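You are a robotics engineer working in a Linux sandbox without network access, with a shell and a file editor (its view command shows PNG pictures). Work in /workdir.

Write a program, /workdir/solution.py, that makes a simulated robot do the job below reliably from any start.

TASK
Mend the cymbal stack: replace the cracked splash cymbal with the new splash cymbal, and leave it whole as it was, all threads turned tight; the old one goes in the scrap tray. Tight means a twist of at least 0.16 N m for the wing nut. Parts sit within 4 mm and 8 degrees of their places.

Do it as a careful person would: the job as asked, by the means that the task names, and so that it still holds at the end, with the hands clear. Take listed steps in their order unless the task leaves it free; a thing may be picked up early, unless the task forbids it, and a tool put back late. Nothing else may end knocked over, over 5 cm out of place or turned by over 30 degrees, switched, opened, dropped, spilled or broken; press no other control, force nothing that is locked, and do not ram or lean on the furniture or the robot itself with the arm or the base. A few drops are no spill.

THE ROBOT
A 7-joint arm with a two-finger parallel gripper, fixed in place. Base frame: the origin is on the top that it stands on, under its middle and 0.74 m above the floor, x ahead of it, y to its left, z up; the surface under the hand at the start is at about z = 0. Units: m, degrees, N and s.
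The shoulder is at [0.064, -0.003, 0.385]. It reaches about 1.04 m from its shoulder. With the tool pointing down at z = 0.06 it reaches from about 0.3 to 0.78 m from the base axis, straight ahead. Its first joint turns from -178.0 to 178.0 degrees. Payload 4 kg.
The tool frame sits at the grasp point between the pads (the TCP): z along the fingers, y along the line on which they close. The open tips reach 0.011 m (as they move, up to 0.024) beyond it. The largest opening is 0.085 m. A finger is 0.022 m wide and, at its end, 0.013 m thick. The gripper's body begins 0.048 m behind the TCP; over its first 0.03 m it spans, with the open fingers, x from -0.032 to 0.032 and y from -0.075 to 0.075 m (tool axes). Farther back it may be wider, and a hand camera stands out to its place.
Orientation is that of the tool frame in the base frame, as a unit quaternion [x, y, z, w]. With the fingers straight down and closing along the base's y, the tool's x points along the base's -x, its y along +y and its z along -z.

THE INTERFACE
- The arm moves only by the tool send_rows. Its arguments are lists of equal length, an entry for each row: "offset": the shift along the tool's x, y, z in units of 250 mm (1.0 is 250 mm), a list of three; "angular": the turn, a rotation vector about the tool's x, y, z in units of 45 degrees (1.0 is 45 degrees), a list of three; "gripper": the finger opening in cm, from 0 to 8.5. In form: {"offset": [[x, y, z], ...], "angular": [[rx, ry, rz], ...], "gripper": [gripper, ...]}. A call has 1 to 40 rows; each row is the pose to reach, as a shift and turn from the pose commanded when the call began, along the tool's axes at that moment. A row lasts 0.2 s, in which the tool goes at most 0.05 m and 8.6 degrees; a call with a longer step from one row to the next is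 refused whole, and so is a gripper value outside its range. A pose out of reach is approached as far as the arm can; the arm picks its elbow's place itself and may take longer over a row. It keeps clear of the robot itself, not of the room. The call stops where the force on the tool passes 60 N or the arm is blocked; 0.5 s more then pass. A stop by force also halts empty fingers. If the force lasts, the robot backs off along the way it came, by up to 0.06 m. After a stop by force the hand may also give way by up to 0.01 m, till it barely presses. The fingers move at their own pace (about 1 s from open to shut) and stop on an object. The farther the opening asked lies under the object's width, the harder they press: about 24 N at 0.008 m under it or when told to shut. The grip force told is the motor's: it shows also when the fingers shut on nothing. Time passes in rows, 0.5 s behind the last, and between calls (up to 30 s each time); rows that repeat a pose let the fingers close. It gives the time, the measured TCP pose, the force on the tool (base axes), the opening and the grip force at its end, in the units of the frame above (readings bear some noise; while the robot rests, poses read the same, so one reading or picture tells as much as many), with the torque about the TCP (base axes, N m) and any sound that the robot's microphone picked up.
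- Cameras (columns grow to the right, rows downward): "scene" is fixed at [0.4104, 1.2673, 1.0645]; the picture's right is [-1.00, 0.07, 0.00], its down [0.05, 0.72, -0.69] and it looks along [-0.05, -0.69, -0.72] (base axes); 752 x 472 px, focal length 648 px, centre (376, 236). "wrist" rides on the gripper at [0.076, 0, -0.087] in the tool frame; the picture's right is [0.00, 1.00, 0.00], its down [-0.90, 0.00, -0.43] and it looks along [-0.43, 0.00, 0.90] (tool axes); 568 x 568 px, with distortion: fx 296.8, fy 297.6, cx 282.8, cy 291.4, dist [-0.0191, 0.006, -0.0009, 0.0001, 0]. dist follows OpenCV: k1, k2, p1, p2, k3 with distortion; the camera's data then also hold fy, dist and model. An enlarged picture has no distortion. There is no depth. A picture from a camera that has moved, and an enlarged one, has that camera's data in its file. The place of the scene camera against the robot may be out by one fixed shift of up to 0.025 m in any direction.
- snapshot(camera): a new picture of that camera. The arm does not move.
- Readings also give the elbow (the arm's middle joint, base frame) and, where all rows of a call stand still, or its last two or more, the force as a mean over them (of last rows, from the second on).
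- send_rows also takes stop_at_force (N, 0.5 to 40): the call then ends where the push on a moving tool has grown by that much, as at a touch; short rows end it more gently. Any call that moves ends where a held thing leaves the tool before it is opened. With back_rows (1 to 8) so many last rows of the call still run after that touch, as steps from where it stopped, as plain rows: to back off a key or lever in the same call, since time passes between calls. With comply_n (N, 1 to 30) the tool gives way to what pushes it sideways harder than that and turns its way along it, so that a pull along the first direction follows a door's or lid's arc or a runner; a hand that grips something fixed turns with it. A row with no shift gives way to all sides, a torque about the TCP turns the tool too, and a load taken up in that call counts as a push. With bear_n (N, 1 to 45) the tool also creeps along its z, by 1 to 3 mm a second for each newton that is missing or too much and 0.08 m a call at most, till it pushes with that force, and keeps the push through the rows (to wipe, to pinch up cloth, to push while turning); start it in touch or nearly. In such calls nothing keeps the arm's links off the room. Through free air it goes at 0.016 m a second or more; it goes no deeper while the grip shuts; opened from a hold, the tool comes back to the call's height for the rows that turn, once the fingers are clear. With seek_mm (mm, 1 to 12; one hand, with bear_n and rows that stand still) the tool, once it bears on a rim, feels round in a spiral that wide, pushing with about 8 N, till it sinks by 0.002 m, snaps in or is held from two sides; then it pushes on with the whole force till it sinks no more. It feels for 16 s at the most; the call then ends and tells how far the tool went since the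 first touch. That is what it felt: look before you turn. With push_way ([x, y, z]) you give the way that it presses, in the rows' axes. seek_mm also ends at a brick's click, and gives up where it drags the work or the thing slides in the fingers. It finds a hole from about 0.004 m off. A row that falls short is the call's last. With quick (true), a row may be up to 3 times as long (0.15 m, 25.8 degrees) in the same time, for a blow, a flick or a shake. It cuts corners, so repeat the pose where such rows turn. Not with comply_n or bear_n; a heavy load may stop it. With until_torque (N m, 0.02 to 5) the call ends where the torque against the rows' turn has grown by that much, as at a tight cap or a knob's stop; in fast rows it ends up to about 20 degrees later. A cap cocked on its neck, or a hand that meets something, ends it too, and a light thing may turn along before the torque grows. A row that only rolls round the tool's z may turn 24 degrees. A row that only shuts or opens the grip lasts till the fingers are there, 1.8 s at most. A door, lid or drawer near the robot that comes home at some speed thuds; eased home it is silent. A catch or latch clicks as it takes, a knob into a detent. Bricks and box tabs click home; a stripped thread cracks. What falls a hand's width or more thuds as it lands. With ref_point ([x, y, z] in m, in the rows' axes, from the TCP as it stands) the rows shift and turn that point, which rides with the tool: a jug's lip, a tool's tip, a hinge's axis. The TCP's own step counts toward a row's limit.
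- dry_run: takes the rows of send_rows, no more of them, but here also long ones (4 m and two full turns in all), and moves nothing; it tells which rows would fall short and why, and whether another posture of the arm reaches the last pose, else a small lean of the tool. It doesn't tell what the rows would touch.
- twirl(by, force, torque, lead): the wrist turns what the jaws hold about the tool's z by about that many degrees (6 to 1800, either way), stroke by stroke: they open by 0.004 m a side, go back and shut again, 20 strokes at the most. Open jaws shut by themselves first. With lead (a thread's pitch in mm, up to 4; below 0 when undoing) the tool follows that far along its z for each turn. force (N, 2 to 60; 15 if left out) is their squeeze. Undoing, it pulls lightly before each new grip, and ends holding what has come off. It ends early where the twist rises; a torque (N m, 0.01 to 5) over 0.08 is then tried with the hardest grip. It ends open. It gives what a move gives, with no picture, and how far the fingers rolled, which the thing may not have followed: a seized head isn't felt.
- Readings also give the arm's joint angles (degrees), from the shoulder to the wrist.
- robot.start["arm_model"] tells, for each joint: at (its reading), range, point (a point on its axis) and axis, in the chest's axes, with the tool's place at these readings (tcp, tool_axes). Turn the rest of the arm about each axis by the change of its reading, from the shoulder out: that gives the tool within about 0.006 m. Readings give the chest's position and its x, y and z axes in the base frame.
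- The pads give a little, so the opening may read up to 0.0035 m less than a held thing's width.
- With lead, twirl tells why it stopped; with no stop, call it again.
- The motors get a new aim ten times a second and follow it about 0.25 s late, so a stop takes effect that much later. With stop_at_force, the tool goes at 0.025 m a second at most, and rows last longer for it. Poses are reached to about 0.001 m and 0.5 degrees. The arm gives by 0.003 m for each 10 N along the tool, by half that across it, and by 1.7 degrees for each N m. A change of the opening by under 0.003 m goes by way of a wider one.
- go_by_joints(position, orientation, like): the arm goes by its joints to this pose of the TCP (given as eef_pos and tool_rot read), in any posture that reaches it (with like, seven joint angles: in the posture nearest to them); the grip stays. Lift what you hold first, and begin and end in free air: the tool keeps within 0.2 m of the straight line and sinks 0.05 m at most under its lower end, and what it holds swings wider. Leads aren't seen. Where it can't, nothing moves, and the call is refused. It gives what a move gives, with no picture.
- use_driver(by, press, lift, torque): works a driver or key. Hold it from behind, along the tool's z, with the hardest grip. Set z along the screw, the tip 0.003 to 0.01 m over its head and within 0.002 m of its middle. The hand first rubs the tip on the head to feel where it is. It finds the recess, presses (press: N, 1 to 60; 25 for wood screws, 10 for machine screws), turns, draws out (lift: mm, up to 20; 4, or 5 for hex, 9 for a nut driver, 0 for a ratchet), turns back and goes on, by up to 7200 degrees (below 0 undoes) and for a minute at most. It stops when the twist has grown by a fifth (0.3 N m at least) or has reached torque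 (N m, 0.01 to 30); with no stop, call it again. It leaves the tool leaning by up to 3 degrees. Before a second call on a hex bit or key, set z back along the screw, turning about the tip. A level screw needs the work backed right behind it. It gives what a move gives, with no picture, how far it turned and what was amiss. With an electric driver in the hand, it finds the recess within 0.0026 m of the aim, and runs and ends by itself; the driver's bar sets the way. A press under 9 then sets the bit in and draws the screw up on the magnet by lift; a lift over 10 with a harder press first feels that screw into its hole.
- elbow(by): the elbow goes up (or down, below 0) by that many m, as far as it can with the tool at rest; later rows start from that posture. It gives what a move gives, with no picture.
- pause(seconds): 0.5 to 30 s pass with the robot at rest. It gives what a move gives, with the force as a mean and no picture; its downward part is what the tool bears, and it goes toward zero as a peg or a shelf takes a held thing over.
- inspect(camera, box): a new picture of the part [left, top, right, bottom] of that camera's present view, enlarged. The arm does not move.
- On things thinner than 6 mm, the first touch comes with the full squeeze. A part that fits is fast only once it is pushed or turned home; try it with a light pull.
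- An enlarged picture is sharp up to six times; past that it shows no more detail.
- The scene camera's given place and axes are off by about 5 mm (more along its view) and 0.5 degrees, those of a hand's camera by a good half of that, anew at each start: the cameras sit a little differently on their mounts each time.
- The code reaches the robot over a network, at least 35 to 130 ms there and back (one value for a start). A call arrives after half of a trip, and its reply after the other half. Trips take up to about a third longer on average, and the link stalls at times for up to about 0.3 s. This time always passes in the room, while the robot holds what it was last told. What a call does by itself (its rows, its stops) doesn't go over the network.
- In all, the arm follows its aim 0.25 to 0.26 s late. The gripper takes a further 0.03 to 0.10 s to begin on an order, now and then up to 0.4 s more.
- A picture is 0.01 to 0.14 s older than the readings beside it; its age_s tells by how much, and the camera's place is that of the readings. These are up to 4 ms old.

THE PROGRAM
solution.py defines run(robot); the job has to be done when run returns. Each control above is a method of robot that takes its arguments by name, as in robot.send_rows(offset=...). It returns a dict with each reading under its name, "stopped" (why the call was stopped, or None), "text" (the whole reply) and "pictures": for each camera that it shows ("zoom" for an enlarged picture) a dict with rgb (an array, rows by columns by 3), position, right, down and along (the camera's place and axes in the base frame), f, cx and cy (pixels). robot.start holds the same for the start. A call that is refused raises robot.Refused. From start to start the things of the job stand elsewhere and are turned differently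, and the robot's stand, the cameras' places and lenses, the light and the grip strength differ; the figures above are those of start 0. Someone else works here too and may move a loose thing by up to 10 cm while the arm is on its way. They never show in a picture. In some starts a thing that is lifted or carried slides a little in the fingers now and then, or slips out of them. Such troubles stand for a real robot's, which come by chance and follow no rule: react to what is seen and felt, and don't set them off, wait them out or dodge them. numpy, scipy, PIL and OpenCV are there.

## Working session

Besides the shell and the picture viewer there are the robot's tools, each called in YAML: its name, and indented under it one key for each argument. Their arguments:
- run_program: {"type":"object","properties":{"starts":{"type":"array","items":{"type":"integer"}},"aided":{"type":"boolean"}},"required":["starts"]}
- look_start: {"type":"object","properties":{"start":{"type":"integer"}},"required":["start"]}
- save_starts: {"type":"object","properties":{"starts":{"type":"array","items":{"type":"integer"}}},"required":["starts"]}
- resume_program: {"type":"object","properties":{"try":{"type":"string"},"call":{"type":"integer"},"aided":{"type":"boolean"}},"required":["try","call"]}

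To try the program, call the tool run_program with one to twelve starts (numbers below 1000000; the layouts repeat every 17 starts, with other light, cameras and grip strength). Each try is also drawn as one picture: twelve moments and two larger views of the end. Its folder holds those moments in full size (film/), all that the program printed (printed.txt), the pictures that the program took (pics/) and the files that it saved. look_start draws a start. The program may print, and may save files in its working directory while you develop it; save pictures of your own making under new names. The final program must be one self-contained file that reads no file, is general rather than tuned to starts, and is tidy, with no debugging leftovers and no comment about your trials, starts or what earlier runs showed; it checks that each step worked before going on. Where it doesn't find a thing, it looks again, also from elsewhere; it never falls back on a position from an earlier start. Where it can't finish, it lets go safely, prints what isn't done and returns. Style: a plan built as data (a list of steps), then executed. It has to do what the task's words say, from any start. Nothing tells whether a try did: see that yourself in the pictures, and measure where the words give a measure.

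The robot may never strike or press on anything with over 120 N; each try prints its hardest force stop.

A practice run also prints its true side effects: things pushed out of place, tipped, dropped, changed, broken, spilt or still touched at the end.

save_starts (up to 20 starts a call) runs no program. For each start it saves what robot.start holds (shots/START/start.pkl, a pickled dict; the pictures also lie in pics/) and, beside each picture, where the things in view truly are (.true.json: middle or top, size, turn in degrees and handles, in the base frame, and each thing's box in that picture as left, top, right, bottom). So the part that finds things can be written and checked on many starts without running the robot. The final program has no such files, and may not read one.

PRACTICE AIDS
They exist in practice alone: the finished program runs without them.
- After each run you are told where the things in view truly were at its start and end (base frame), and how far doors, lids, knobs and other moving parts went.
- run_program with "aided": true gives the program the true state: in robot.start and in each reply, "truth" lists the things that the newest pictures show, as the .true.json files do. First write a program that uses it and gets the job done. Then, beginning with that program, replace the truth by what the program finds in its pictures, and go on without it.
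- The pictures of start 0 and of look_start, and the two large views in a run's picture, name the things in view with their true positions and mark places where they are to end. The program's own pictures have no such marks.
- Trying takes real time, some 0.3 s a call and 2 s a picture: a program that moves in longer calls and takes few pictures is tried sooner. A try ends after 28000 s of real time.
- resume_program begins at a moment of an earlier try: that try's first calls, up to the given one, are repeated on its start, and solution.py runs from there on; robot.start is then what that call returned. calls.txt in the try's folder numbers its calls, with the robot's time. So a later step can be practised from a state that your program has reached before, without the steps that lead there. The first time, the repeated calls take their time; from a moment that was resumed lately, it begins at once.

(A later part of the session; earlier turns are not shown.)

```bash
cd /workdir && cat src/c_view.py dev/collect.py dev/base.py dev/ortho.py dev/mont.py
```

```text
# ----------------------------------------------------------------------------------------------
# Pictures

class View:
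    """A picture with its camera; mount is the correction (shift, turn) of that camera in its own axes."""

    def __init__(self, picture, mount=np.zeros(6), hand=None):
        self.rgb = np.asarray(picture["rgb"], np.float32)
        self.given_place = np.array(picture["position"], float)
        self.given_axes = Rotation.from_matrix(np.column_stack([picture[k] for k in ("right", "down", "along")])).as_matrix()
        self.focal = np.array([picture["f"], picture.get("fy", picture["f"])], float)
        self.centre = np.array([picture["cx"], picture["cy"]], float)
        self.warp = np.array(picture.get("dist", np.zeros(5)), float)
        self.hand = hand
        self.remount(mount)
        self.clear = np.ones(self.rgb.shape[:2], np.uint8)

    def remount(self, mount):
        self.place = self.given_place + self.given_axes @ mount[:3]
        self.axes = self.given_axes @ turn(mount[3:])

    def project(self, points):
        local = (points - self.place) @ self.axes
        x, y = (np.clip(local[..., i] / np.maximum(local[..., 2], 1e-3), -2, 2) for i in (0, 1))
        k1, k2, p1, p2, k3 = self.warp
        r2 = x * x + y * y
        radial = 1 + r2 * (k1 + r2 * (k2 + r2 * k3))
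        bent = [x * radial + 2 * p1 * x * y + p2 * (r2 + 2 * x * x), y * radial + p1 * (r2 + 2 * y * y) + 2 * p2 * x * y]
        return np.stack(bent, axis=-1) * self.focal + self.centre

    def hit(self, pixel, z):
        """Where the ray through a pixel meets a level plane."""
        flat = cv2.undistortPoints(np.array([[(pixel - self.centre) / self.focal]]), np.eye(3), self.warp)[0, 0]
        ray = self.axes @ np.r_[flat, 1.0]
        return self.place + ray * (z - self.place[2]) / ray[2]

    def sample(self, pixels, image=None):
        """Colours at a table of pixels, and whether each is in plain view."""
        u, v = pixels[..., 0].astype(np.float32), pixels[..., 1].astype(np.float32)
        colours = cv2.remap(self.rgb if image is None else image, u, v, cv2.INTER_LINEAR, borderMode=cv2.BORDER_REPLICATE)
        return colours, cv2.remap(self.clear, u, v, cv2.INTER_NEAREST) > 0


def run(robot):
    import pickle,time
    room=Room(); chain=Chain(robot.start); pl=Planner(chain,room); arm=Arm(robot,pl)
    T={t['name']:np.array(t.get('centre',t.get('top'))) for t in robot.start['truth']}
    C=at(T['cymbal stand'],0); tray=T['scrap tray']
    log=[]
    def shot(tag,box=None):
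        o=robot.snapshot(camera='wrist') if box is None else robot.inspect(camera='wrist',box=box)
        pic=list(o['pictures'].values())[0]
        log.append(dict(tag=tag,pic=pic,tcp=arm.tcp,tool=arm.tool,gap=arm.gap,truth=o['truth']))
    def go(sts):
        t=time.time(); s=arm.go(sts); print(round(time.time()-t,1),np.round(s.posture),np.round(arm.joints-s.posture,1),np.round((arm.tcp-s.poses[0][0])*1e3,1))
    arm.move(at(arm.tcp,0.43))
    m=(arm.tcp+tray)/2; m=m*np.clip(np.hypot(*m[:2]),0.42,0.56)/np.hypot(*m[:2])
    R=facing(heading_of(m)+90); go([Station([(at(m,0.45),R)])]); shot('first')
    h=heading_of(C)
    for dh in (0,180,90):
        R=facing(h+dh); go([Station([(at(C,0.43)+0.02*R[:,0],R)])]); shot('survey')
    room.note('stack',C,0.078,0.16)
    for dh,pitch,rng in ((90,90,0.14),(0,90,0.2),(180,90,0.2),(-45,90,0.14),(-90,50,0.16),(90,50,0.16))[:4]:
        R=facing(h+dh,pitch); tgt=at(C,0.14); look=R@np.array([-0.2,0,0.98])
        go([Station([(tgt-(rng+0.02)*look-R@CAMERA_PLACE,R)])])
        d=CAMERA_AXES.T@(R.T@(tgt-arm.tcp)-CAMERA_PLACE); u,v=283+297*d[0]/d[2],290+297*d[1]/d[2]; r=297*0.075/d[2]
        shot('cal',[int(max(0,u-r)),int(max(0,v-r)),int(min(568,u+r)),int(min(568,v+r))])
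    for pitch in (55,):
        sts=[]
        for dh in range(-60,61,30):
          for sd in (1,-1):
            R=facing(h+dh,pitch,sd); look=R@np.array([-0.25,0,0.97]); sts.append(Station([(tgt-0.2*look-R@CAMERA_PLACE,R)],cost=abs(dh)/30))
        go(sts); R=arm.tool
        d=CAMERA_AXES.T@(R.T@(tgt-arm.tcp)-CAMERA_PLACE); u,v=283+297*d[0]/d[2],290+297*d[1]/d[2]; r=297*0.085/d[2]
        shot('cal',[int(max(0,u-r)),int(max(0,v-r)),int(min(568,u+r)),int(min(568,v+r))])
    pickle.dump(dict(log=log,start=robot.start),open('log.pkl','wb'))
import numpy as np, cv2, math, pickle
from scipy.spatial.transform import Rotation as Rot
from scipy.optimize import least_squares
np.set_printoptions(precision=4,suppress=True,linewidth=200)
def down(yaw, lean=0.0):
    a=math.radians(yaw)
    x=np.array([math.cos(a),math.sin(a),0]); z=np.array([0,0,-1.0]); y=np.cross(z,x)
    R=np.column_stack([x,y,z])
    return R@Rot.from_rotvec([0,math.radians(lean),0]).as_matrix()
def side(head,pitch=0.0,up=1):
    # tool z along heading, pitched down; y closes in the vertical plane
    a=math.radians(head); p=math.radians(pitch)
    z=np.array([math.cos(a)*math.cos(p),math.sin(a)*math.cos(p),-math.sin(p)])
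    y=up*np.array([math.cos(a)*math.sin(p),math.sin(a)*math.sin(p),math.cos(p)])
    return np.column_stack([np.cross(y,z),y,z])
class Kin:
    def __init__(s,start):
        m=start['arm_model']; s.at=np.array(m['at']); s.rng=np.array(m['range']); c=np.array(start['chest position'])
        s.pt=np.array(m['point'])+c; s.ax=np.array(m['axis']); s.ax/=np.linalg.norm(s.ax,axis=1)[:,None]
        s.tcp=np.array(m['tcp'])+c; s.R0=np.array(m['tool_axes']).T
    def fk(s,q):
        R=np.eye(3); t=np.zeros(3); pts=[]
        Rs=Rot.from_rotvec(s.ax*np.radians(np.asarray(q)-s.at)[:,None]).as_matrix()
        for i in range(7):
            pts.append(R@s.pt[i]+t)
            t=t+R@(s.pt[i]-Rs[i]@s.pt[i]); R=R@Rs[i]
        return R@s.tcp+t,R@s.R0,np.array(pts)
    def ik(s,p,R,n=12):
        rs=np.random.RandomState(0); out=[]
        def f(q):
            a,B,pts=s.fk(q)
            return np.r_[(a-p)*1000,Rot.from_matrix(R.T@B).as_rotvec()*300,(0.8-pts[3,2])*2,((q-s.rng.mean(1))/(s.rng[:,1]-s.rng[:,0])*2)**3]
        for k in range(n):
            r=least_squares(f,rs.uniform(s.rng[:,0]*.6+1,s.rng[:,1]*.6),bounds=(s.rng[:,0]+1,s.rng[:,1]-1),max_nfev=60)
            out.append((r.cost,r.x))
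        out.sort(key=lambda a:a[0]); return out
    def near(s,p,R,q0):
        L=s.ik(p,R,14); L=[a for a in L if a[0]<L[0][0]+3]
        return min(L,key=lambda a:np.abs(a[1]-q0).sum())[1]
class Arm:
    def __init__(s,robot):
        s.r=robot; s.last=robot.start
        s.k=Kin(robot.start if 'arm_model' in robot.start else pickle.load(open('/workdir/shots/8/start.pkl','rb')))
        s.p=np.array(robot.start['eef_pos']); s.R=Rot.from_quat(robot.start['tool_rot']).as_matrix(); s.g=robot.start['finger_gap']*100
        s.g=min(s.g,8.5)
    def note(s,o,tag=''):
        s.last=o
        std=('time','eef_pos','tool_rot','ft_force','torque','finger_gap','gripper_force','joint angles','elbow','chest','joints allow','truth')
        ex=[l for l in o['text'].split('\n') if not l.startswith(std)]
        ex=[l[:70] for l in ex if not l.startswith('mean force')]
        if tag or o['stopped'] or ex: print(tag,o['time'],o['eef_pos'],'F',o['ft_force'],'T',o['torque'],'g',o['finger_gap'],o['gripper_force'],*ex)
        return o
    def sync(s):
        s.p=np.array(s.last['eef_pos']); s.R=Rot.from_quat(s.last['tool_rot']).as_matrix()
    def move(s,p,R=None,g=None,step=0.04,ang=8.0,hold=0,tag='',**kw):
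        R=s.R if R is None else R
        if g is not None: s.g=g
        p=np.array(p,float)
        d=s.R.T@(p-s.p); w=Rot.from_matrix(s.R.T@R).as_rotvec(degrees=True)
        n=max(1,int(math.ceil(max(np.linalg.norm(d)/step,np.linalg.norm(w)/ang))))
        if n+hold>40:
            s.move(s.p+(p-s.p)/2,s.R@Rot.from_rotvec(w/2,degrees=True).as_matrix(),g,step,ang,0,tag,**kw)
            return s.move(p,R,g,step,ang,hold,tag,**kw)
        f=[(i+1)/n for i in range(n)]+[1.0]*hold
        o=s.r.send_rows(offset=[(d*k/0.25).tolist() for k in f],angular=[(w*k/45).tolist() for k in f],gripper=[s.g]*len(f),**kw)
        s.note(o,tag)
        if o['stopped'] or 'out of reach' in o['text']: s.sync()
        else: s.p,s.R=p,R
        return o
    def fine(s,p,R=None,tag='',n=2):
        p=np.array(p,float); s.move(p,R,hold=1)
        for i in range(n):
            e=p-np.array(s.last['eef_pos'])
            if np.linalg.norm(e)<0.0004: break
            s.move(s.p+e,hold=1)
        if tag: print(tag,s.last['eef_pos'],'want',p)
    def grip(s,g,tag='grip'):
        return s.move(s.p,s.R,g,hold=2,tag=tag)
    def goj(s,p,R,like=None,tag='goj'):
        if like is None: like=s.k.near(np.array(p),R,np.array(s.last['joint angles']))
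        o=s.r.go_by_joints(position=list(map(float,p)),orientation=Rot.from_matrix(R).as_quat().tolist(),like=list(map(float,like)))
        s.note(o,tag); print('   like',np.round(like),'got',o['joint angles']); s.p,s.R=np.array(p,float),R
        return o
    def truth(s,cam='scene',show=None):
        o=s.r.snapshot(camera=cam); T={}
        for t in o['truth']:
            T.setdefault(t['name'],t)
            if show and any(k in t['name'] for k in show): print('  >',t['name'],t.get('centre',t.get('top')),t.get('yaw'),t.get('tilt'))
        return T
def proj(c,P):
    d=np.asarray(P)-c['position']; z=d@c['along']
    return np.stack([c['cx']+c['f']*(d@c['right'])/z,c['cy']+c['f']*(d@c['down'])/z],-1)
def zoom(a,cam,P,rad):
    if cam=='wrist':
        p=np.array(a.last['eef_pos']); R=Rot.from_quat(a.last['tool_rot']).as_matrix()
        c=dict(position=p+R@[0.076,0,-0.087],right=R@[0,1,0],down=R@[-0.9029,0,-0.4299],along=R@[-0.4299,0,0.9029],f=297,cx=283,cy=290); W,H=568,568
    else: c=a.scene; W,H=752,472
    u,v=proj(c,P); r=rad*c['f']/((np.asarray(P)-c['position'])@c['along'])
    box=[int(max(0,u-r)),int(max(0,v-r)),int(min(W,u+r)),int(min(H,v+r))]
    return a.r.inspect(camera=cam,box=box)
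def hd(h): return np.array([math.cos(math.radians(h)),math.sin(math.radians(h)),0])
Z=np.array([0,0,1.])
import sys,json; sys.path.insert(0,'dev')
from base import *
def truth(s):
    seen={}
    for c in ('scene','wrist'):
        for t in json.load(open(f'shots/{s}/pics/000_{c}.true.json'))['things']: seen.setdefault(t['name'],t)
    return seen
if __name__=='__main__':
  outs=[]
  for s in (0,11):
    st=pickle.load(open(f'shots/{s}/start.pkl','rb')); c=st['pictures']['scene']; T=truth(s)['cymbal stand']
    a=math.radians(T['yaw']); U=np.array([math.cos(a),math.sin(a),0]); V=np.array([-U[1],U[0],0]); C=np.array(T['centre'][:2]+[0])
    u,v=np.meshgrid(np.arange(-0.8,1.0,0.002),np.arange(0.6,-0.5,-0.002))
    m=proj(c,C+u[...,None]*U+v[...,None]*V).astype(np.float32); o=cv2.remap(c['rgb'][...,::-1].copy(),m[...,0],m[...,1],cv2.INTER_CUBIC)
    for k in range(-8,11): cv2.line(o,((k+8)*50,0),((k+8)*50,550),(0,255,0),1); cv2.putText(o,str(k/10),((k+8)*50+2,12),0,.4,(0,0,255))
    for k in range(-5,7): cv2.line(o,(0,(6-k)*50),(900,(6-k)*50),(0,255,0),1); cv2.putText(o,str(k/10),(2,(6-k)*50-2),0,.4,(0,0,255))
    outs.append(o)
  o2=[]
  for s in (0,2,7,10,11,16):
    st=pickle.load(open(f'shots/{s}/start.pkl','rb')); c=st['pictures']['scene']
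    x,y=np.meshgrid(np.arange(-0.3,0.3,0.002),np.arange(0.3,-0.3,-0.002))
    m=proj(c,np.stack([x,y,x*0+0.1],-1)).astype(np.float32); o=cv2.remap(c['rgb'][...,::-1].copy(),m[...,0],m[...,1],cv2.INTER_CUBIC)
    o=(255*(o/255)**0.6).astype(np.uint8)
    for k in range(7): cv2.line(o,(k*50,0),(k*50,300),(0,255,0),1); cv2.line(o,(0,k*50),(300,k*50),(0,255,0),1)
    cv2.putText(o,str(s),(4,20),0,.7,(0,0,255),2); o2.append(o)
  cv2.imwrite('v/m.png',np.vstack([np.hstack(outs),np.hstack(o2)]))
  for s in range(17):
    TT=truth(s); T=TT['cymbal stand']; a=math.radians(T['yaw']); M=np.array([[math.cos(a),math.sin(a)],[-math.sin(a),math.cos(a)]]); C=np.array(T['centre'][:2])
    print(s,'base',np.round(M@-C,2),*[(n.split()[-1] if 'new' not in n else 'new')+str(np.round(M@(np.array(t.get('centre',t.get('top'))[:2])-C),2)) for n,t in TT.items() if n in('new splash cymbal','scrap tray','cymbal leaflet')])
import sys,cv2,numpy as np
out=sys.argv[1]; n=int(sys.argv[2]); h=int(sys.argv[3]); ims=[]
for f in sys.argv[4:]:
    m=cv2.imread(f); m=cv2.resize(m,(int(m.shape[1]*h/m.shape[0]),h),interpolation=cv2.INTER_AREA if h<m.shape[0] else cv2.INTER_CUBIC)
    cv2.putText(m,'/'.join(f.split('/')[-3:]).replace('/pics','').replace('.png','').replace('start','s'),(3,14),0,0.45,(0,0,255),1); ims.append(m)
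w=max(m.shape[1] for m in ims)
ims=[np.pad(m,((0,0),(0,w-m.shape[1]),(0,0))) for m in ims]
while len(ims)%n: ims.append(np.zeros_like(ims[0]))
cv2.imwrite(out,np.vstack([np.hstack(ims[i:i+n]) for i in range(0,len(ims),n)]))
```

run_program:
  starts: [0,1,2,3,4,5,6,7,8,9,10,11]
  aided: true

```text
start 0: the program ran to its end; ended at 63 s after 20 calls; force stops 0; side effects: none; picture: runs/017_start0/film.png
truly, at the start (base frame, m): cymbal stand middle [0.361, 0.389, 0.075], turned -135.0 degrees; new splash cymbal middle [0.248, 0.198, 0.074], turned -150.0 degrees; cup chime middle [0.361, 0.389, 0.131], turned -135.0 degrees; cymbal felt middle [0.361, 0.389, 0.129], turned -135.0 degrees; wing nut middle [0.361, 0.389, 0.147], turned -135.0 degrees; cracked splash cymbal middle [0.361, 0.389, 0.101], turned -135.0 degrees; scrap tray top [0.601, 0.491, 0.004], turned -138.0 degrees; cymbal holder middle [0.248, 0.198, 0.046], turned -150.0 degrees
truly, at the end (base frame, m): cymbal stand middle [0.361, 0.389, 0.075], turned -135.0 degrees; new splash cymbal middle [0.248, 0.198, 0.074], turned -150.0 degrees; cup chime middle [0.361, 0.389, 0.131], turned -135.0 degrees; cymbal felt middle [0.361, 0.389, 0.129], turned -135.0 degrees; wing nut middle [0.361, 0.389, 0.147], turned -135.0 degrees; cracked splash cymbal middle [0.361, 0.389, 0.101], turned -135.0 degrees; scrap tray top [0.601, 0.491, 0.004], turned -138.0 degrees; cymbal holder middle [0.248, 0.198, 0.046], turned -150.0 degrees; scrap tray middle [0.601, 0.491, 0.013], turned -138.0 degrees; cymbal leaflet middle [0.339, 0.0, 0.133], turned -135.0 degrees
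3.4 [ 30.  34. -39.  59.  21.  94. 162.] [ 0.2 -0.2  1.   0.2 -0.8 -0.3  0.2] [ 0.  -0.2 -0.4]
5.4 [54. 25.  0. 69. -0. 85. 83.] [-2.3  0.2 -3.7 -0.2  1.5  0.  -0.9] [ 0.3 -0.2  0.1]
14.0 [ 50.  25.   0.  70.  -0.  85. -93.] [ 0.1 -0.1  0.2  0.1 -0.2 -0.2  0. ] [-0.1  0.6  0.4]
14.8 [ 25.  29. -47.  73.  21.  87. 158.] [-0.8  0.7 -1.8 -0.2  0.9  0.5 -0.8] [-0.1 -0.  -0.5]
2.8 [ 33.  47. -35.  83.  29.  59. 154.] [-0.8  0.7 -1.9 -0.4  1.5  0.9 -1.3] [ 0.3 -0.1 -0.4]
4.5 [48. 32.  0. 90. -0. 58. 89.] [-0.6  0.1 -0.7  0.   0.1 -0.1 -0.1] [-0.8 -0.2 -0.3]
9.3 [ 56.  32.   0.  88.  -0.  59. -99.] [ 0.6 -0.1  1.   0.  -0.5 -0.   0.4] [0.6 0.  0.1]
6.0 [ 49.  33.  -0. 100.   0.  46.  44.] [ 0.2  0.   0.2  0.  -0.1  0.1  0. ] [-0.4  0.3 -0.3]
6.2 [ 79.  28.   0. 123.  72.  32. 144.] [-1.7  0.1 -2.3 -0.1  0.8  0.9 -0.8] [-0.3 -0.1 -0.4]

start 1: the program ran to its end; ended at 71 s after 19 calls; force stops 0; side effects: none; picture: runs/017_start1/film.png
truly, at the start (base frame, m): cymbal stand middle [0.389, -0.36, 0.075], turned 135.0 degrees; new splash cymbal middle [0.251, -0.172, 0.074], turned 130.0 degrees; cup chime middle [0.389, -0.361, 0.131], turned 135.0 degrees; cymbal felt middle [0.389, -0.361, 0.129], turned 135.0 degrees; wing nut middle [0.389, -0.36, 0.147], turned 135.0 degrees; cracked splash cymbal middle [0.389, -0.36, 0.101], turned 135.0 degrees; scrap tray top [0.488, -0.587, 0.004], turned 135.0 degrees
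truly, at the end (base frame, m): cymbal stand middle [0.389, -0.36, 0.075], turned 135.0 degrees; new splash cymbal middle [0.251, -0.172, 0.074], turned 130.0 degrees; cup chime middle [0.389, -0.361, 0.131], turned 135.0 degrees; cymbal felt middle [0.389, -0.361, 0.129], turned 135.0 degrees; wing nut middle [0.389, -0.36, 0.147], turned 135.0 degrees; cracked splash cymbal middle [0.389, -0.36, 0.101], turned 135.0 degrees; scrap tray top [0.488, -0.587, 0.004], turned 135.0 degrees; cymbal holder middle [0.251, -0.172, 0.046], turned 130.0 degrees; scrap tray middle [0.488, -0.587, 0.013], turned 135.0 degrees; cymbal leaflet middle [0.018, -0.349, 0.133], turned 133.0 degrees
2.4 [ -14.   30.   41.   63.  -19.   93. -162.] [ 0.3  0.4  1.1 -0.3 -0.8  0.4  0.5] [ 0.5 -0.5 -0.1]
9.5 [-45.  24.   0.  71.  -0.  85.  93.] [-1.2 -0.  -2.2  0.1  1.  -0.2 -0.8] [-0.4  0.  -0.1]
7.5 [-50.  25.   0.  70.  -0.  85. -83.] [ 1.8 -0.2  2.9  0.3 -1.1 -0.3  0.8] [-0.  -0.  -0.3]
3.4 [ -18.   26.   48.   76.  -19.   86. -158.] [ 0.1  0.   0.1  0.  -0.  -0.1  0.1] [0.2 0.  0. ]
1.8 [ -27.   44.   35.   86.  -28.   59. -153.] [ 1.1  0.7  2.1 -0.1 -1.5  0.9  1.3] [-0.3  0.2 -0.7]
11.1 [-51.  32.   0.  89.  -0.  59.  99.] [-0.4  0.1 -0.5 -0.   0.5  0.1 -0.7] [-0.3 -0.3 -0.1]
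9.1 [-44.  31.   0.  90.  -0.  58. -89.] [-0.5 -0.1 -0.8  0.2  0.6 -0.3 -0.3] [ 0.3 -0.4 -0.4]
4.8 [-52.  34.   0. 100.  -0.  47.  54.] [-0.3 -0.  -0.6  0.1  0.6 -0.  -0.6] [0.1 0.6 0.3]
3.0 [-24.  25.   0. 130.  90.  26. 137.] [-0.7  0.  -1.  -0.1 -0.   0.6  0.2] [ 0.  -0.2  0.3]

start 2: the program ran to its end; ended at 64 s after 20 calls; force stops 0; side effects: none; picture: runs/017_start2/film.png
truly, at the start (base frame, m): cymbal stand middle [0.361, 0.389, 0.075], turned -135.0 degrees; new splash cymbal middle [0.221, 0.231, 0.074], turned -126.0 degrees; cup chime middle [0.361, 0.389, 0.131], turned -135.0 degrees; cymbal felt middle [0.361, 0.389, 0.129], turned -135.0 degrees; wing nut middle [0.361, 0.389, 0.147], turned -135.0 degrees; cracked splash cymbal middle [0.361, 0.389, 0.101], turned -135.0 degrees; scrap tray top [0.633, 0.469, 0.004], turned -138.0 degrees; cymbal holder middle [0.221, 0.231, 0.046], turned -126.0 degrees; cymbal leaflet middle [0.365, 0.054, 0.133], turned -137.0 degrees; scrap tray middle [0.633, 0.469, 0.013], turned -138.0 degrees
truly, at the end (base frame, m): cymbal stand middle [0.361, 0.389, 0.075], turned -135.0 degrees; new splash cymbal middle [0.221, 0.231, 0.074], turned -126.0 degrees; cup chime middle [0.361, 0.389, 0.131], turned -135.0 degrees; cymbal felt middle [0.361, 0.389, 0.129], turned -135.0 degrees; wing nut middle [0.361, 0.389, 0.147], turned -135.0 degrees; cracked splash cymbal middle [0.361, 0.389, 0.101], turned -135.0 degrees; scrap tray top [0.633, 0.469, 0.004], turned -138.0 degrees; cymbal holder middle [0.221, 0.231, 0.046], turned -126.0 degrees; cymbal leaflet middle [0.365, 0.054, 0.133], turned -137.0 degrees; scrap tray middle [0.633, 0.469, 0.013], turned -138.0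 degrees
2.7 [ 23.  33. -40.  60.  21.  93. 162.] [ 0.3 -0.1  0.7 -0.2 -0.4  0.   0.4] [0.4 0.7 0. ]
6.9 [54. 25.  0. 69. -0. 85. 83.] [-2.2  0.3 -3.8 -0.2  1.7  0.2 -1.2] [-0.5 -0.2 -0.5]
11.3 [ 50.  25.   0.  70.  -0.  85. -93.] [ 0.6 -0.3  1.   0.4 -0.4 -0.4  0.3] [-0.1 -0.1  0.3]
15.7 [ 25.  29. -47.  73.  21.  87. 158.] [-0.3  0.4 -0.6 -0.2  0.2  0.3 -0.2] [ 0.5  0.2 -0.3]
2.9 [ 33.  47. -35.  83.  29.  60. 154.] [-0.7  0.4 -1.2 -0.   1.   0.3 -0.8] [ 0.2  0.1 -0.4]
5.6 [48. 32.  0. 90.  0. 59. 89.] [-0.7  0.1 -1.1 -0.2  0.8  0.2 -0.7] [ 0.  -0.4  0.3]
9.1 [ 56.  32.   0.  88.  -0.  59. -99.] [ 0.3 -0.1  0.3  0.1 -0.1 -0.3  0.4] [-0.   0.  -0.5]
6.8 [ 49.  33.   0. 100.   0.  46.  44.] [-0.1 -0.1 -0.4  0.   0.6 -0.1 -0.7] [-0.4  0.1  0.4]
5.7 [ 79.  28.   0. 123.  72.  32. 144.] [-1.9  0.1 -2.6  0.1  1.2  1.1 -1.1] [-0.2 -0.6 -0. ]

start 3: the program ran to its end; ended at 65 s after 20 calls; force stops 0; side effects: none; picture: runs/017_start3/film.png
truly, at the start (base frame, m): cymbal stand middle [0.361, 0.389, 0.075], turned -135.0 degrees; new splash cymbal middle [0.265, 0.222, 0.074], turned -123.0 degrees; cymbal felt middle [0.361, 0.389, 0.115], turned -135.0 degrees; cup chime middle [0.361, 0.389, 0.131], turned -135.0 degrees; cymbal felt middle [0.361, 0.389, 0.129], turned -135.0 degrees; wing nut middle [0.361, 0.389, 0.147], turned -135.0 degrees; cracked splash cymbal middle [0.361, 0.389, 0.101], turned -135.0 degrees; scrap tray top [0.631, 0.5, 0.004], turned -145.0 degrees
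truly, at the end (base frame, m): cymbal stand middle [0.361, 0.389, 0.075], turned -135.0 degrees; new splash cymbal middle [0.265, 0.222, 0.074], turned -123.0 degrees; cymbal felt middle [0.361, 0.389, 0.115], turned -135.0 degrees; cup chime middle [0.361, 0.389, 0.131], turned -135.0 degrees; cymbal felt middle [0.361, 0.389, 0.129], turned -135.0 degrees; wing nut middle [0.361, 0.389, 0.147], turned -135.0 degrees; cracked splash cymbal middle [0.361, 0.389, 0.101], turned -135.0 degrees; scrap tray top [0.631, 0.5, 0.004], turned -145.0 degrees; cymbal holder middle [0.265, 0.222, 0.046], turned -123.0 degrees; cymbal leaflet middle [0.353, 0.014, 0.133], turned -135.0 degrees; scrap tray middle [0.631, 0.5, 0.013], turned -145.0 degrees
4.5 [ 38.  34. -38.  57.  21.  94. 161.] [ 0.2  0.1  0.1 -0.3 -0.   0.3 -0. ] [-0.2  0.1  0. ]
5.2 [54. 25.  0. 69. -0. 85. 83.] [-2.3  0.3 -4.1 -0.1  1.9  0.1 -1.4] [-0.1 -0.1 -0.3]
13.4 [ 50.  25.   0.  70.  -0.  85. -93.] [ 0.3  0.1  0.4 -0.2 -0.1  0.2  0.2] [-0.1  0.2  0.1]
17.6 [ 25.  29. -47.  73.  21.  87. 158.] [-0.3  0.4 -1.  -0.2  0.8  0.4 -0.6] [ 0.1 -0.2  0. ]
2.5 [ 33.  47. -35.  83.  29.  60. 154.] [-0.6  0.5 -1.4 -0.2  1.1  0.6 -0.8] [-0.1 -0.4 -0.3]
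4.5 [48. 32.  0. 90. -0. 59. 89.] [-0.5  0.1 -0.8 -0.1  0.5  0.1 -0.8] [-0.3  0.2  0.6]
11.6 [ 56.  32.   0.  88.  -0.  59. -99.] [ 0.8 -0.2  1.4  0.3 -0.8 -0.3  0.9] [ 0.3 -0.4  0.6]
8.4 [ 49.  33.   0. 100.  -0.  46.  44.] [-0.1 -0.1 -0.3  0.3  0.4 -0.3 -0.7] [-0.3  0.1  0.2]
8.2 [ 79.  28.   0. 123.  72.  32. 144.] [-1.6  0.1 -2.5  0.2  1.7  1.2 -1.9] [-0.4 -0.3 -0.4]

start 4: the program ran to its end; ended at 65 s after 20 calls; force stops 0; side effects: none; picture: runs/017_start4/film.png
truly, at the start (base frame, m): cymbal stand middle [0.361, 0.389, 0.075], turned -135.0 degrees; new splash cymbal middle [0.185, 0.302, 0.074], turned -139.0 degrees; cymbal felt middle [0.361, 0.389, 0.115], turned -135.0 degrees; cup chime middle [0.361, 0.389, 0.131], turned -135.0 degrees; cymbal felt middle [0.361, 0.389, 0.129], turned -135.0 degrees; wing nut middle [0.361, 0.389, 0.147], turned -135.0 degrees; cracked splash cymbal middle [0.361, 0.389, 0.101], turned -135.0 degrees; scrap tray top [0.631, 0.48, 0.004], turned -135.0 degrees; cymbal holder middle [0.185, 0.302, 0.046], turned -139.0 degrees
truly, at the end (base frame, m): cymbal stand middle [0.361, 0.389, 0.075], turned -135.0 degrees; new splash cymbal middle [0.185, 0.302, 0.074], turned -139.0 degrees; cymbal felt middle [0.361, 0.389, 0.115], turned -135.0 degrees; cup chime middle [0.361, 0.389, 0.131], turned -135.0 degrees; cymbal felt middle [0.361, 0.389, 0.129], turned -135.0 degrees; wing nut middle [0.361, 0.389, 0.147], turned -135.0 degrees; cracked splash cymbal middle [0.361, 0.389, 0.101], turned -135.0 degrees; scrap tray top [0.631, 0.48, 0.004], turned -135.0 degrees; cymbal holder middle [0.185, 0.302, 0.046], turned -139.0 degrees; cymbal leaflet middle [0.373, 0.043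, 0.133], turned -131.0 degrees; scrap tray middle [0.631, 0.48, 0.013], turned -135.0 degrees
4.2 [ 41.  35. -38.  57.  21.  94. 161.] [-0.2  0.  -0.5  0.2  0.4 -0.1 -0.3] [-0.4 -0.2 -0.1]
4.1 [54. 25.  0. 69. -0. 85. 83.] [-1.5  0.1 -2.6 -0.1  1.2 -0.  -0.9] [ 0.2 -0.2  0.2]
8.2 [ 50.  25.   0.  70.  -0.  85. -93.] [ 1.1  0.1  1.7 -0.1 -0.6  0.1  0.7] [ 0.1  0.2 -0.3]
10.1 [ 25.  29. -47.  73.  21.  87. 158.] [-0.9  0.5 -1.8 -0.1  0.9  0.3 -0.5] [-0.4 -0.3  0.6]
2.2 [ 33.  47. -35.  83.  29.  60. 154.] [-0.6  0.4 -1.3  0.   1.4  0.3 -1.2] [ 0.3 -0.2 -0.5]
3.3 [48. 32.  0. 90. -0. 59. 89.] [-0.3  0.1 -0.5 -0.1  0.3  0.2 -0.1] [0.  0.3 0.3]
8.4 [ 56.  32.   0.  88.  -0.  59. -99.] [ 0.8 -0.2  1.3  0.2 -0.8 -0.2  0.9] [ 0.3 -0.2  0.4]
5.4 [ 49.  33.  -0. 100.  -0.  46.  44.] [ 0.1 -0.  -0.1  0.   0.4  0.  -0.7] [-0.1 -0.   0.6]
3.8 [ 79.  28.   0. 123.  72.  32. 144.] [-2.3  0.1 -3.1  0.1  1.6  1.3 -1.4] [-0.2 -0.4 -0.2]

start 5: the program ran to its end; ended at 65 s after 20 calls; force stops 0; side effects: none; picture: runs/017_start5/film.png
truly, at the start (base frame, m): cymbal stand middle [0.396, 0.353, 0.075], turned -135.0 degrees; new splash cymbal middle [0.297, 0.186, 0.074], turned -153.0 degrees; cymbal felt middle [0.396, 0.353, 0.115], turned -135.0 degrees; cup chime middle [0.396, 0.353, 0.131], turned -135.0 degrees; cymbal felt middle [0.396, 0.353, 0.129], turned -135.0 degrees; wing nut middle [0.396, 0.353, 0.147], turned -135.0 degrees; cracked splash cymbal middle [0.396, 0.353, 0.101], turned -135.0 degrees; scrap tray top [0.63, 0.449, 0.004], turned -135.0 degrees
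truly, at the end (base frame, m): cymbal stand middle [0.396, 0.353, 0.075], turned -135.0 degrees; new splash cymbal middle [0.297, 0.186, 0.074], turned -153.0 degrees; cymbal felt middle [0.396, 0.353, 0.115], turned -135.0 degrees; cup chime middle [0.396, 0.353, 0.131], turned -135.0 degrees; cymbal felt middle [0.396, 0.353, 0.129], turned -135.0 degrees; wing nut middle [0.396, 0.353, 0.147], turned -135.0 degrees; cracked splash cymbal middle [0.396, 0.353, 0.101], turned -135.0 degrees; scrap tray top [0.63, 0.449, 0.004], turned -135.0 degrees; cymbal holder middle [0.297, 0.186, 0.046], turned -153.0 degrees; scrap tray middle [0.63, 0.449, 0.013], turned -135.0 degrees; cymbal leaflet middle [0.368, -0.046, 0.133], turned -134.0 degrees
5.1 [ 41.  35. -38.  57.  21.  94. 161.] [-0.3 -0.1 -0.5  0.3  0.2 -0.3 -0.4] [-0.2 -0.  -0.2]
4.7 [49. 25.  0. 70. -0. 85. 83.] [-1.   0.  -1.8 -0.   0.8  0.  -0.6] [-0.2  0.2 -0.1]
12.8 [ 44.  24.   0.  71.  -0.  85. -92.] [ 0.3 -0.2  0.7  0.2 -0.4 -0.2  0.5] [-0.1 -0.1  0.1]
13.3 [ 19.  28. -47.  74.  21.  86. 158.] [-1.1  0.5 -1.9  0.1  0.8  0.2 -0.9] [ 0.4 -0.5 -0.4]
2.4 [ 26.  46. -35.  84.  29.  59. 154.] [-0.9  0.5 -2.   0.3  1.9  0.3 -1.4] [-0.7  0.3 -0.4]
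4.3 [42. 31.  0. 91. -0. 58. 89.] [-0.1 -0.3 -0.1  0.4  0.1 -0.4 -0.1] [ 0.  -0.5  0.3]
8.5 [ 50.  32.   0.  89.  -0.  59. -98.] [ 0.4 -0.2  0.8  0.3 -0.5 -0.4  0.4] [ 0.1  0.  -0.1]
5.6 [ 43.  33.   0. 101.  -0.  46.  44.] [ 0.1 -0.1 -0.  -0.   0.   0.2 -0.2] [ 0.  -0.3  0.3]
5.7 [ 73.  28.   0. 124.  73.  32. 143.] [-2.8  0.2 -3.6 -0.   1.4  1.6 -1.2] [ 0.1  0.4 -0.2]

start 6: the program ran to its end; ended at 71 s after 19 calls; force stops 0; side effects: none; picture: runs/017_start6/film.png
truly, at the start (base frame, m): cymbal stand middle [0.389, -0.361, 0.075], turned 135.0 degrees; new splash cymbal middle [0.211, -0.232, 0.074], turned 107.0 degrees; cup chime middle [0.389, -0.361, 0.131], turned 135.0 degrees; cymbal felt middle [0.389, -0.361, 0.129], turned 135.0 degrees; wing nut middle [0.389, -0.361, 0.147], turned 135.0 degrees; cracked splash cymbal middle [0.389, -0.361, 0.101], turned 135.0 degrees; scrap tray top [0.488, -0.587, 0.004], turned 135.0 degrees; cymbal holder middle [0.211, -0.232, 0.046], turned 107.0 degrees
truly, at the end (base frame, m): cymbal stand middle [0.389, -0.361, 0.075], turned 135.0 degrees; new splash cymbal middle [0.211, -0.232, 0.074], turned 107.0 degrees; cup chime middle [0.389, -0.361, 0.131], turned 135.0 degrees; cymbal felt middle [0.389, -0.361, 0.129], turned 135.0 degrees; wing nut middle [0.389, -0.361, 0.147], turned 135.0 degrees; cracked splash cymbal middle [0.389, -0.361, 0.101], turned 135.0 degrees; scrap tray top [0.488, -0.587, 0.004], turned 135.0 degrees; cymbal holder middle [0.211, -0.232, 0.046], turned 107.0 degrees; scrap tray middle [0.488, -0.587, 0.013], turned 135.0 degrees; cymbal leaflet middle [-0.009, -0.326, 0.133], turned 136.0 degrees
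2.1 [ -21.   31.   40.   62.  -19.   93. -162.] [ 0.6  0.5  1.7 -0.2 -1.   0.4  0.5] [-0.  -0.6 -0.5]
10.7 [-45.  24.   0.  71.  -0.  85.  93.] [-1.   0.1 -1.7 -0.2  0.8  0.3 -0.8] [-0.   0.   0.4]
7.7 [-50.  25.   0.  70.  -0.  85. -83.] [ 2.4 -0.2  4.2  0.4 -1.9 -0.2  1.3] [0.3 0.1 0.3]
3.7 [ -19.   26.   48.   76.  -19.   86. -158.] [-0.4 -0.2 -1.1 -0.2  0.7 -0.  -0.5] [0.5 0.2 0.1]
2.3 [ -27.   44.   35.   85.  -28.   59. -153.] [ 1.   0.7  2.2 -0.2 -1.7  1.   1.5] [-0.4 -0.1 -0.5]
10.2 [-52.  32.   0.  89.  -0.  59.  99.] [-1.3  0.1 -1.9 -0.3  1.1  0.3 -0.7] [ 0.1 -0.1  0.2]
6.9 [-44.  31.   0.  90.  -0.  58. -89.] [-1.   0.  -1.7  0.1  1.1 -0.1 -1. ] [ 0.2  0.  -0. ]
4.2 [-52.  34.  -0. 100.  -0.  47.  54.] [ 0.  -0.  -0.2  0.1  0.4 -0.1 -0.7] [-0.   0.  -0.1]
2.9 [-24.  25.   0. 130.  89.  26. 138.] [-0.9  0.1 -1.2  0.2  0.8  0.6 -0.9] [0.1 0.2 0.1]

start 7: the program ran to its end; ended at 79 s after 20 calls; force stops 0; side effects: none; picture: runs/017_start7/film.png
truly, at the start (base frame, m): cymbal stand middle [0.354, -0.325, 0.075], turned 135.0 degrees; new splash cymbal middle [0.181, -0.215, 0.074], turned 157.0 degrees; cup chime middle [0.353, -0.325, 0.131], turned 135.0 degrees; cymbal felt middle [0.353, -0.325, 0.129], turned 135.0 degrees; wing nut middle [0.354, -0.325, 0.147], turned 135.0 degrees; cracked splash cymbal middle [0.354, -0.325, 0.101], turned 135.0 degrees; scrap tray top [0.455, -0.581, 0.004], turned 126.0 degrees; cymbal leaflet middle [-0.035, -0.302, 0.133], turned 134.0 degrees; cymbal holder middle [0.181, -0.215, 0.046], turned 157.0 degrees
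truly, at the end (base frame, m): cymbal stand middle [0.354, -0.325, 0.075], turned 135.0 degrees; new splash cymbal middle [0.181, -0.215, 0.074], turned 157.0 degrees; cup chime middle [0.353, -0.325, 0.131], turned 135.0 degrees; cymbal felt middle [0.353, -0.325, 0.129], turned 135.0 degrees; wing nut middle [0.354, -0.325, 0.147], turned 135.0 degrees; cracked splash cymbal middle [0.354, -0.325, 0.101], turned 135.0 degrees; scrap tray top [0.455, -0.581, 0.004], turned 126.0 degrees; cymbal holder middle [0.181, -0.215, 0.046], turned 157.0 degrees; cymbal leaflet middle [-0.035, -0.302, 0.133], turned 134.0 degrees; scrap tray middle [0.455, -0.581, 0.013], turned 126.0 degrees
3.6 [ -48.   34.   38.   57.  -20.   95. -161.] [ 0.3  0.3  0.8 -0.2 -0.7  0.3  0.7] [ 0.3  0.2 -0.2]
10.8 [-45.  17.   0.  81.  -0.  81.  93.] [-0.8  0.1 -1.  -0.   0.3 -0.1 -0.3] [-0.1 -0.1 -0.2]
7.1 [-51.  18.   0.  80.  -0.  82. -82.] [ 0.7 -0.1  1.1  0.2 -0.4 -0.3  0.3] [ 0.5  0.2 -0.2]
3.4 [  -7.   20.   59.   86.  -18.   83. -156.] [-0.2 -0.1 -0.   0.1 -0.2 -0.1  0.2] [-0.1 -0.1 -0.1]
2.2 [ -35.   36.   20.   96.  -15.   50. -162.] [ 2.   0.3  3.   0.2 -2.   0.2  1.9] [-0.3 -0.1 -0.4]
10.0 [-52.  26.   0.  99.  -0.  54. 100.] [-0.7  0.1 -0.9 -0.   0.3  0.  -0.4] [-0.7  0.2 -0.3]
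9.1 [-44.  26.   0. 100.  -0.  54. -89.] [ 1.2 -0.1  1.8  0.2 -1.  -0.3  1.1] [ 0.1 -0.1 -0.2]
5.1 [-53.  29.   0. 110.  -0.  42.  55.] [-0.1 -0.  -0.3  0.1  0.4 -0.1 -0.5] [ 0.2  0.4 -0.2]
6.3 [ -80.   24.    0.  131.  -76.   33. -134.] [ 2.9 -0.2  3.3  0.2 -0.9  1.   0.7] [ 0.3 -0.1 -0.1]

start 8: the program ran to its end; ended at 63 s after 19 calls; force stops 0; side effects: none; picture: runs/017_start8/film.png
truly, at the start (base frame, m): cymbal stand middle [0.53, 0.02, 0.075], turned 180.0 degrees; new splash cymbal middle [0.309, 0.043, 0.074], turned -178.0 degrees; cup chime middle [0.53, 0.02, 0.131], turned -180.0 degrees; cymbal felt middle [0.53, 0.02, 0.129], turned 180.0 degrees; wing nut middle [0.53, 0.02, 0.147], turned 180.0 degrees; cracked splash cymbal middle [0.53, 0.02, 0.101], turned -180.0 degrees; scrap tray top [0.785, -0.118, 0.004], turned -176.0 degrees; cymbal holder middle [0.309, 0.043, 0.046], turned -178.0 degrees; cymbal leaflet middle [0.298, -0.225, 0.133], turned 180.0 degrees
truly, at the end (base frame, m): cymbal stand middle [0.53, 0.02, 0.075], turned 180.0 degrees; new splash cymbal middle [0.309, 0.043, 0.074], turned -178.0 degrees; cup chime middle [0.53, 0.02, 0.131], turned -180.0 degrees; cymbal felt middle [0.53, 0.02, 0.129], turned 180.0 degrees; wing nut middle [0.53, 0.02, 0.147], turned 180.0 degrees; cracked splash cymbal middle [0.53, 0.02, 0.101], turned -180.0 degrees; scrap tray top [0.785, -0.118, 0.004], turned -176.0 degrees; cymbal holder middle [0.309, 0.043, 0.046], turned -178.0 degrees; cymbal leaflet middle [0.298, -0.225, 0.133], turned 180.0 degrees; scrap tray middle [0.785, -0.118, 0.013], turned -176.0 degrees
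2.4 [-24.  31. -42.  63.  20.  92. 165.] [ 0.1  0.1  0.1 -0.3  0.   0.2 -0.1] [ 0.2 -0.  -0.3]
6.8 [ 5. 22.  0. 74. -0. 84. 87.] [-0.9  0.1 -1.3 -0.1  0.4  0.1 -0.3] [-0.1 -0.2  0.1]
12.4 [ -0.  22.   0.  74.  -0.  84. -88.] [ 2.  -0.1  2.9  0.2 -1.1 -0.2  1. ] [0.  0.4 0.1]
6.2 [  35.   24.   52.   80.  -18.   85. -163.] [-1.1 -0.4 -2.  -0.2  0.8 -0.2 -0.6] [0.1 0.4 0.1]
2.3 [  24.   43.   37.   90.  -29.   57. -157.] [ 0.8  0.5  1.5 -0.2 -1.   0.7  0.8] [-0.1 -0.2 -0. ]
17.1 [-2. 30.  0. 94. -0. 57. 94.] [ 0.   0.1 -0.1 -0.1  0.2  0.1 -0.4] [ 0.3 -0.5 -0.1]
13.6 [  6.  30.   0.  93.  -0.  57. -94.] [ 1.8 -0.1  2.8  0.2 -1.7 -0.2  1.8] [ 0.1  0.  -0. ]
12.0 [ -2.  32.  -0. 104.  -0.  44.  49.] [-1.3  0.1 -2.   0.   1.8 -0.1 -2. ] [-0.3 -0.1 -0.3]
6.1 [ 30.  25.   0. 130.  82.  29. 137.] [-1.3  0.1 -1.8  0.2  1.3  0.7 -1.3] [ 0.1  0.3 -0.1]

start 9: the program ran to its end; ended at 63 s after 20 calls; force stops 0; side effects: none; picture: runs/017_start9/film.png
truly, at the start (base frame, m): cymbal stand middle [0.361, 0.389, 0.075], turned -135.0 degrees; new splash cymbal middle [0.191, 0.284, 0.074], turned -157.0 degrees; cymbal felt middle [0.361, 0.389, 0.115], turned -135.0 degrees; cup chime middle [0.361, 0.389, 0.131], turned -135.0 degrees; cymbal felt middle [0.361, 0.389, 0.129], turned -135.0 degrees; wing nut middle [0.361, 0.389, 0.147], turned -135.0 degrees; cracked splash cymbal middle [0.361, 0.389, 0.101], turned -135.0 degrees; scrap tray top [0.636, 0.474, 0.004], turned -125.0 degrees; cymbal leaflet middle [0.359, 0.076, 0.133], turned -132.0 degrees; cymbal holder middle [0.191, 0.284, 0.046], turned -157.0 degrees
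truly, at the end (base frame, m): cymbal stand middle [0.361, 0.389, 0.075], turned -135.0 degrees; new splash cymbal middle [0.191, 0.284, 0.074], turned -157.0 degrees; cymbal felt middle [0.361, 0.389, 0.115], turned -135.0 degrees; cup chime middle [0.361, 0.389, 0.131], turned -135.0 degrees; cymbal felt middle [0.361, 0.389, 0.129], turned -135.0 degrees; wing nut middle [0.361, 0.389, 0.147], turned -135.0 degrees; cracked splash cymbal middle [0.361, 0.389, 0.101], turned -135.0 degrees; scrap tray top [0.636, 0.474, 0.004], turned -125.0 degrees; cymbal holder middle [0.191, 0.284, 0.046], turned -157.0 degrees; cymbal leaflet middle [0.359, 0.076, 0.133], turned -132.0 degrees; scrap tray middle [0.636, 0.474, 0.013], turned -125.0 degrees
2.0 [ 16.  33. -40.  61.  20.  93. 162.] [-0.2  0.2 -1.1 -0.   0.8  0.2 -0.5] [-0.2  0.3 -0.3]
6.3 [54. 25.  0. 69. -0. 85. 83.] [-1.5 -0.  -2.1  0.1  0.8 -0.3 -0.5] [ 0.5 -0.2 -0.4]
12.9 [ 50.  25.   0.  70.  -0.  85. -93.] [ 1.  -0.1  1.6  0.2 -0.7 -0.2  0.7] [0.  0.4 0. ]
18.8 [ 25.  29. -47.  73.  21.  87. 158.] [-0.8  0.7 -1.9 -0.2  1.   0.5 -1. ] [-0.1  0.2 -0.5]
2.5 [ 33.  47. -35.  83.  29.  60. 154.] [-1.3  0.7 -2.2 -0.   1.6  0.6 -1.3] [-0.  -0.1 -0.4]
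7.2 [48. 32.  0. 90. -0. 58. 89.] [-0.7  0.2 -0.9 -0.3  0.4  0.3 -0.4] [-0.3  0.2 -0.2]
14.1 [ 56.  33.   0.  88.   0.  59. -99.] [ 1.3 -0.1  1.9  0.1 -1.1 -0.   1.2] [0.2 0.3 0.1]
10.9 [ 49.  33.  -0. 100.   0.  46.  44.] [-0.5  0.  -0.8  0.   1.  -0.1 -0.9] [ 0.4  0.1 -0.1]
7.2 [ 79.  28.   0. 123.  72.  32. 144.] [-2.1  0.2 -2.7 -0.   1.1  1.2 -0.8] [ 0.1 -0.5 -0.5]

start 10: the program ran to its end; ended at 63 s after 21 calls; force stops 0; side effects: none; picture: runs/017_start10/film.png
truly, at the start (base frame, m): cymbal stand middle [0.12, 0.47, 0.075], turned 90.0 degrees; new splash cymbal middle [0.124, 0.703, 0.074], turned 74.0 degrees; cymbal felt middle [0.12, 0.47, 0.115], turned 90.0 degrees; cup chime middle [0.12, 0.47, 0.131], turned 90.0 degrees; cymbal felt middle [0.12, 0.47, 0.129], turned 90.0 degrees; wing nut middle [0.12, 0.47, 0.147], turned 90.0 degrees; cracked splash cymbal middle [0.12, 0.47, 0.101], turned 90.0 degrees; scrap tray top [0.03, 0.24, 0.004], turned 90.0 degrees; scrap tray middle [0.03, 0.24, 0.013], turned 90.0 degrees
truly, at the end (base frame, m): cymbal stand middle [0.12, 0.47, 0.075], turned 90.0 degrees; new splash cymbal middle [0.124, 0.703, 0.074], turned 74.0 degrees; cymbal felt middle [0.12, 0.47, 0.115], turned 90.0 degrees; cup chime middle [0.12, 0.47, 0.131], turned 90.0 degrees; cymbal felt middle [0.12, 0.47, 0.129], turned 90.0 degrees; wing nut middle [0.12, 0.47, 0.147], turned 90.0 degrees; cracked splash cymbal middle [0.12, 0.47, 0.101], turned 90.0 degrees; scrap tray middle [0.03, 0.24, 0.013], turned 90.0 degrees; cymbal holder middle [0.124, 0.703, 0.046], turned 74.0 degrees; cymbal leaflet middle [-0.105, 0.768, 0.133], turned 97.0 degrees
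4.1 [ 51.  16. -37.  83.   9.  84. 163.] [-1.2  0.2 -1.5  0.   0.3 -0.  -0.5] [ 0.3 -0.   0.2]
3.5 [85. 23.  0. 73. -0. 84. 81.] [-13.7   1.9 -22.3  -0.8   9.4   0.8  -7.8] [ 0.7 -0.1  0. ]
11.7 [ 80.  22.   0.  74.  -0.  84. -94.] [ 0.8  0.1  1.3 -0.1 -0.5  0.1  0.6] [-0.3  0.1 -0.3]
15.7 [ 53.  27. -50.  77.  20.  86. 155.] [-0.4  0.4 -0.8 -0.2  0.4  0.3 -0.2] [ 0.3 -0.1 -0.2]
2.8 [ 71.  41. -18.  87.  15.  54. 162.] [ 0.   0.1  0.  -0.2 -0.2  0.1  0.2] [ 0.   0.4 -0.5]
5.1 [79. 30.  0. 94. -0. 57. 87.] [ 1.2  0.1  1.6 -0.1 -0.7  0.2  0.7] [ 0.2  0.5 -0.1]
12.8 [  86.   31.    0.   92.   -0.   57. -101.] [ 0.9 -0.1  1.5  0.3 -0.9 -0.4  0.8] [-0.1  0.3 -0.2]
8.0 [ 79.  31.  -0. 104.   0.  44.  42.] [-1.9  0.  -2.9 -0.1  2.4 -0.1 -2.4] [-0.1 -0.2  0.1]
10.0 [ 79.  36. -45. 123.  83.  58. 133.] [-0.1 -0.1  0.   0.  -0.1 -0.1  0.3] [-0.1 -0.3  0.1]

start 11: the program ran to its end; ended at 81 s after 20 calls; force stops 0; side effects: none; picture: runs/017_start11/film.png
truly, at the start (base frame, m): cymbal stand middle [0.318, -0.36, 0.075], turned 135.0 degrees; new splash cymbal middle [0.184, -0.219, 0.074], turned 137.0 degrees; cup chime middle [0.318, -0.361, 0.131], turned 135.0 degrees; cymbal felt middle [0.318, -0.361, 0.129], turned 135.0 degrees; wing nut middle [0.318, -0.36, 0.147], turned 135.0 degrees; cracked splash cymbal middle [0.318, -0.36, 0.101], turned 135.0 degrees; scrap tray top [0.41, -0.632, 0.004], turned 140.0 degrees; cymbal leaflet middle [-0.012, -0.347, 0.133], turned 141.0 degrees; cymbal holder middle [0.184, -0.219, 0.046], turned 137.0 degrees
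truly, at the end (base frame, m): cymbal stand middle [0.318, -0.36, 0.075], turned 135.0 degrees; new splash cymbal middle [0.184, -0.219, 0.074], turned 137.0 degrees; cup chime middle [0.318, -0.361, 0.131], turned 135.0 degrees; cymbal felt middle [0.318, -0.361, 0.129], turned 135.0 degrees; wing nut middle [0.318, -0.36, 0.147], turned 135.0 degrees; cracked splash cymbal middle [0.318, -0.36, 0.101], turned 135.0 degrees; scrap tray top [0.41, -0.632, 0.004], turned 140.0 degrees; cymbal holder middle [0.184, -0.219, 0.046], turned 137.0 degrees; cymbal leaflet middle [-0.012, -0.347, 0.133], turned 141.0 degrees; scrap tray middle [0.41, -0.632, 0.013], turned 140.0 degrees
3.8 [ -52.   34.   37.   56.  -20.   96. -161.] [-0.3  0.1 -0.6 -0.2  0.3  0.2 -0.3] [0.3 0.1 0.1]
15.4 [-52.  18.   0.  80.  -0.  82.  93.] [ 0.1 -0.   0.1 -0.   0.1 -0.1 -0.3] [ 0.4 -0.3  0.2]
12.9 [-57.  19.   0.  80.  -0.  82. -81.] [ 1.1 -0.1  1.7  0.1 -0.6 -0.1  0.5] [-0.1 -0.1 -0.1]
5.9 [ -15.   21.   58.   85.  -18.   84. -156.] [-0.8 -0.2 -1.1 -0.3  0.4  0.1 -0.2] [-0.1 -0.1  0.2]
3.1 [ -42.   37.   19.   95.  -15.   51. -162.] [ 2.2  0.4  3.4  0.1 -2.4  0.4  2.1] [ 0.4 -0.2 -0.8]
10.6 [-59.  27.   0.  98.  -0.  55. 100.] [-0.3  0.  -0.4  0.   0.2  0.  -0.3] [-0.4 -0.1 -0.2]
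8.9 [-50.  26.   0. 100.  -0.  54. -88.] [ 0.8 -0.1  1.2  0.2 -0.7 -0.1  0.8] [-0.4  0.  -0.1]
5.9 [-59.  29.  -0. 109.   0.  42.  56.] [-0.7  0.  -1.2 -0.   1.1 -0.  -1.2] [0.2 0.2 0.2]
10.0 [ -86.   25.    0.  130.  -75.   33. -135.] [ 3.5 -0.1  4.1  0.1 -1.   1.4  0.7] [ 0.4 -0.1 -0. ]
```

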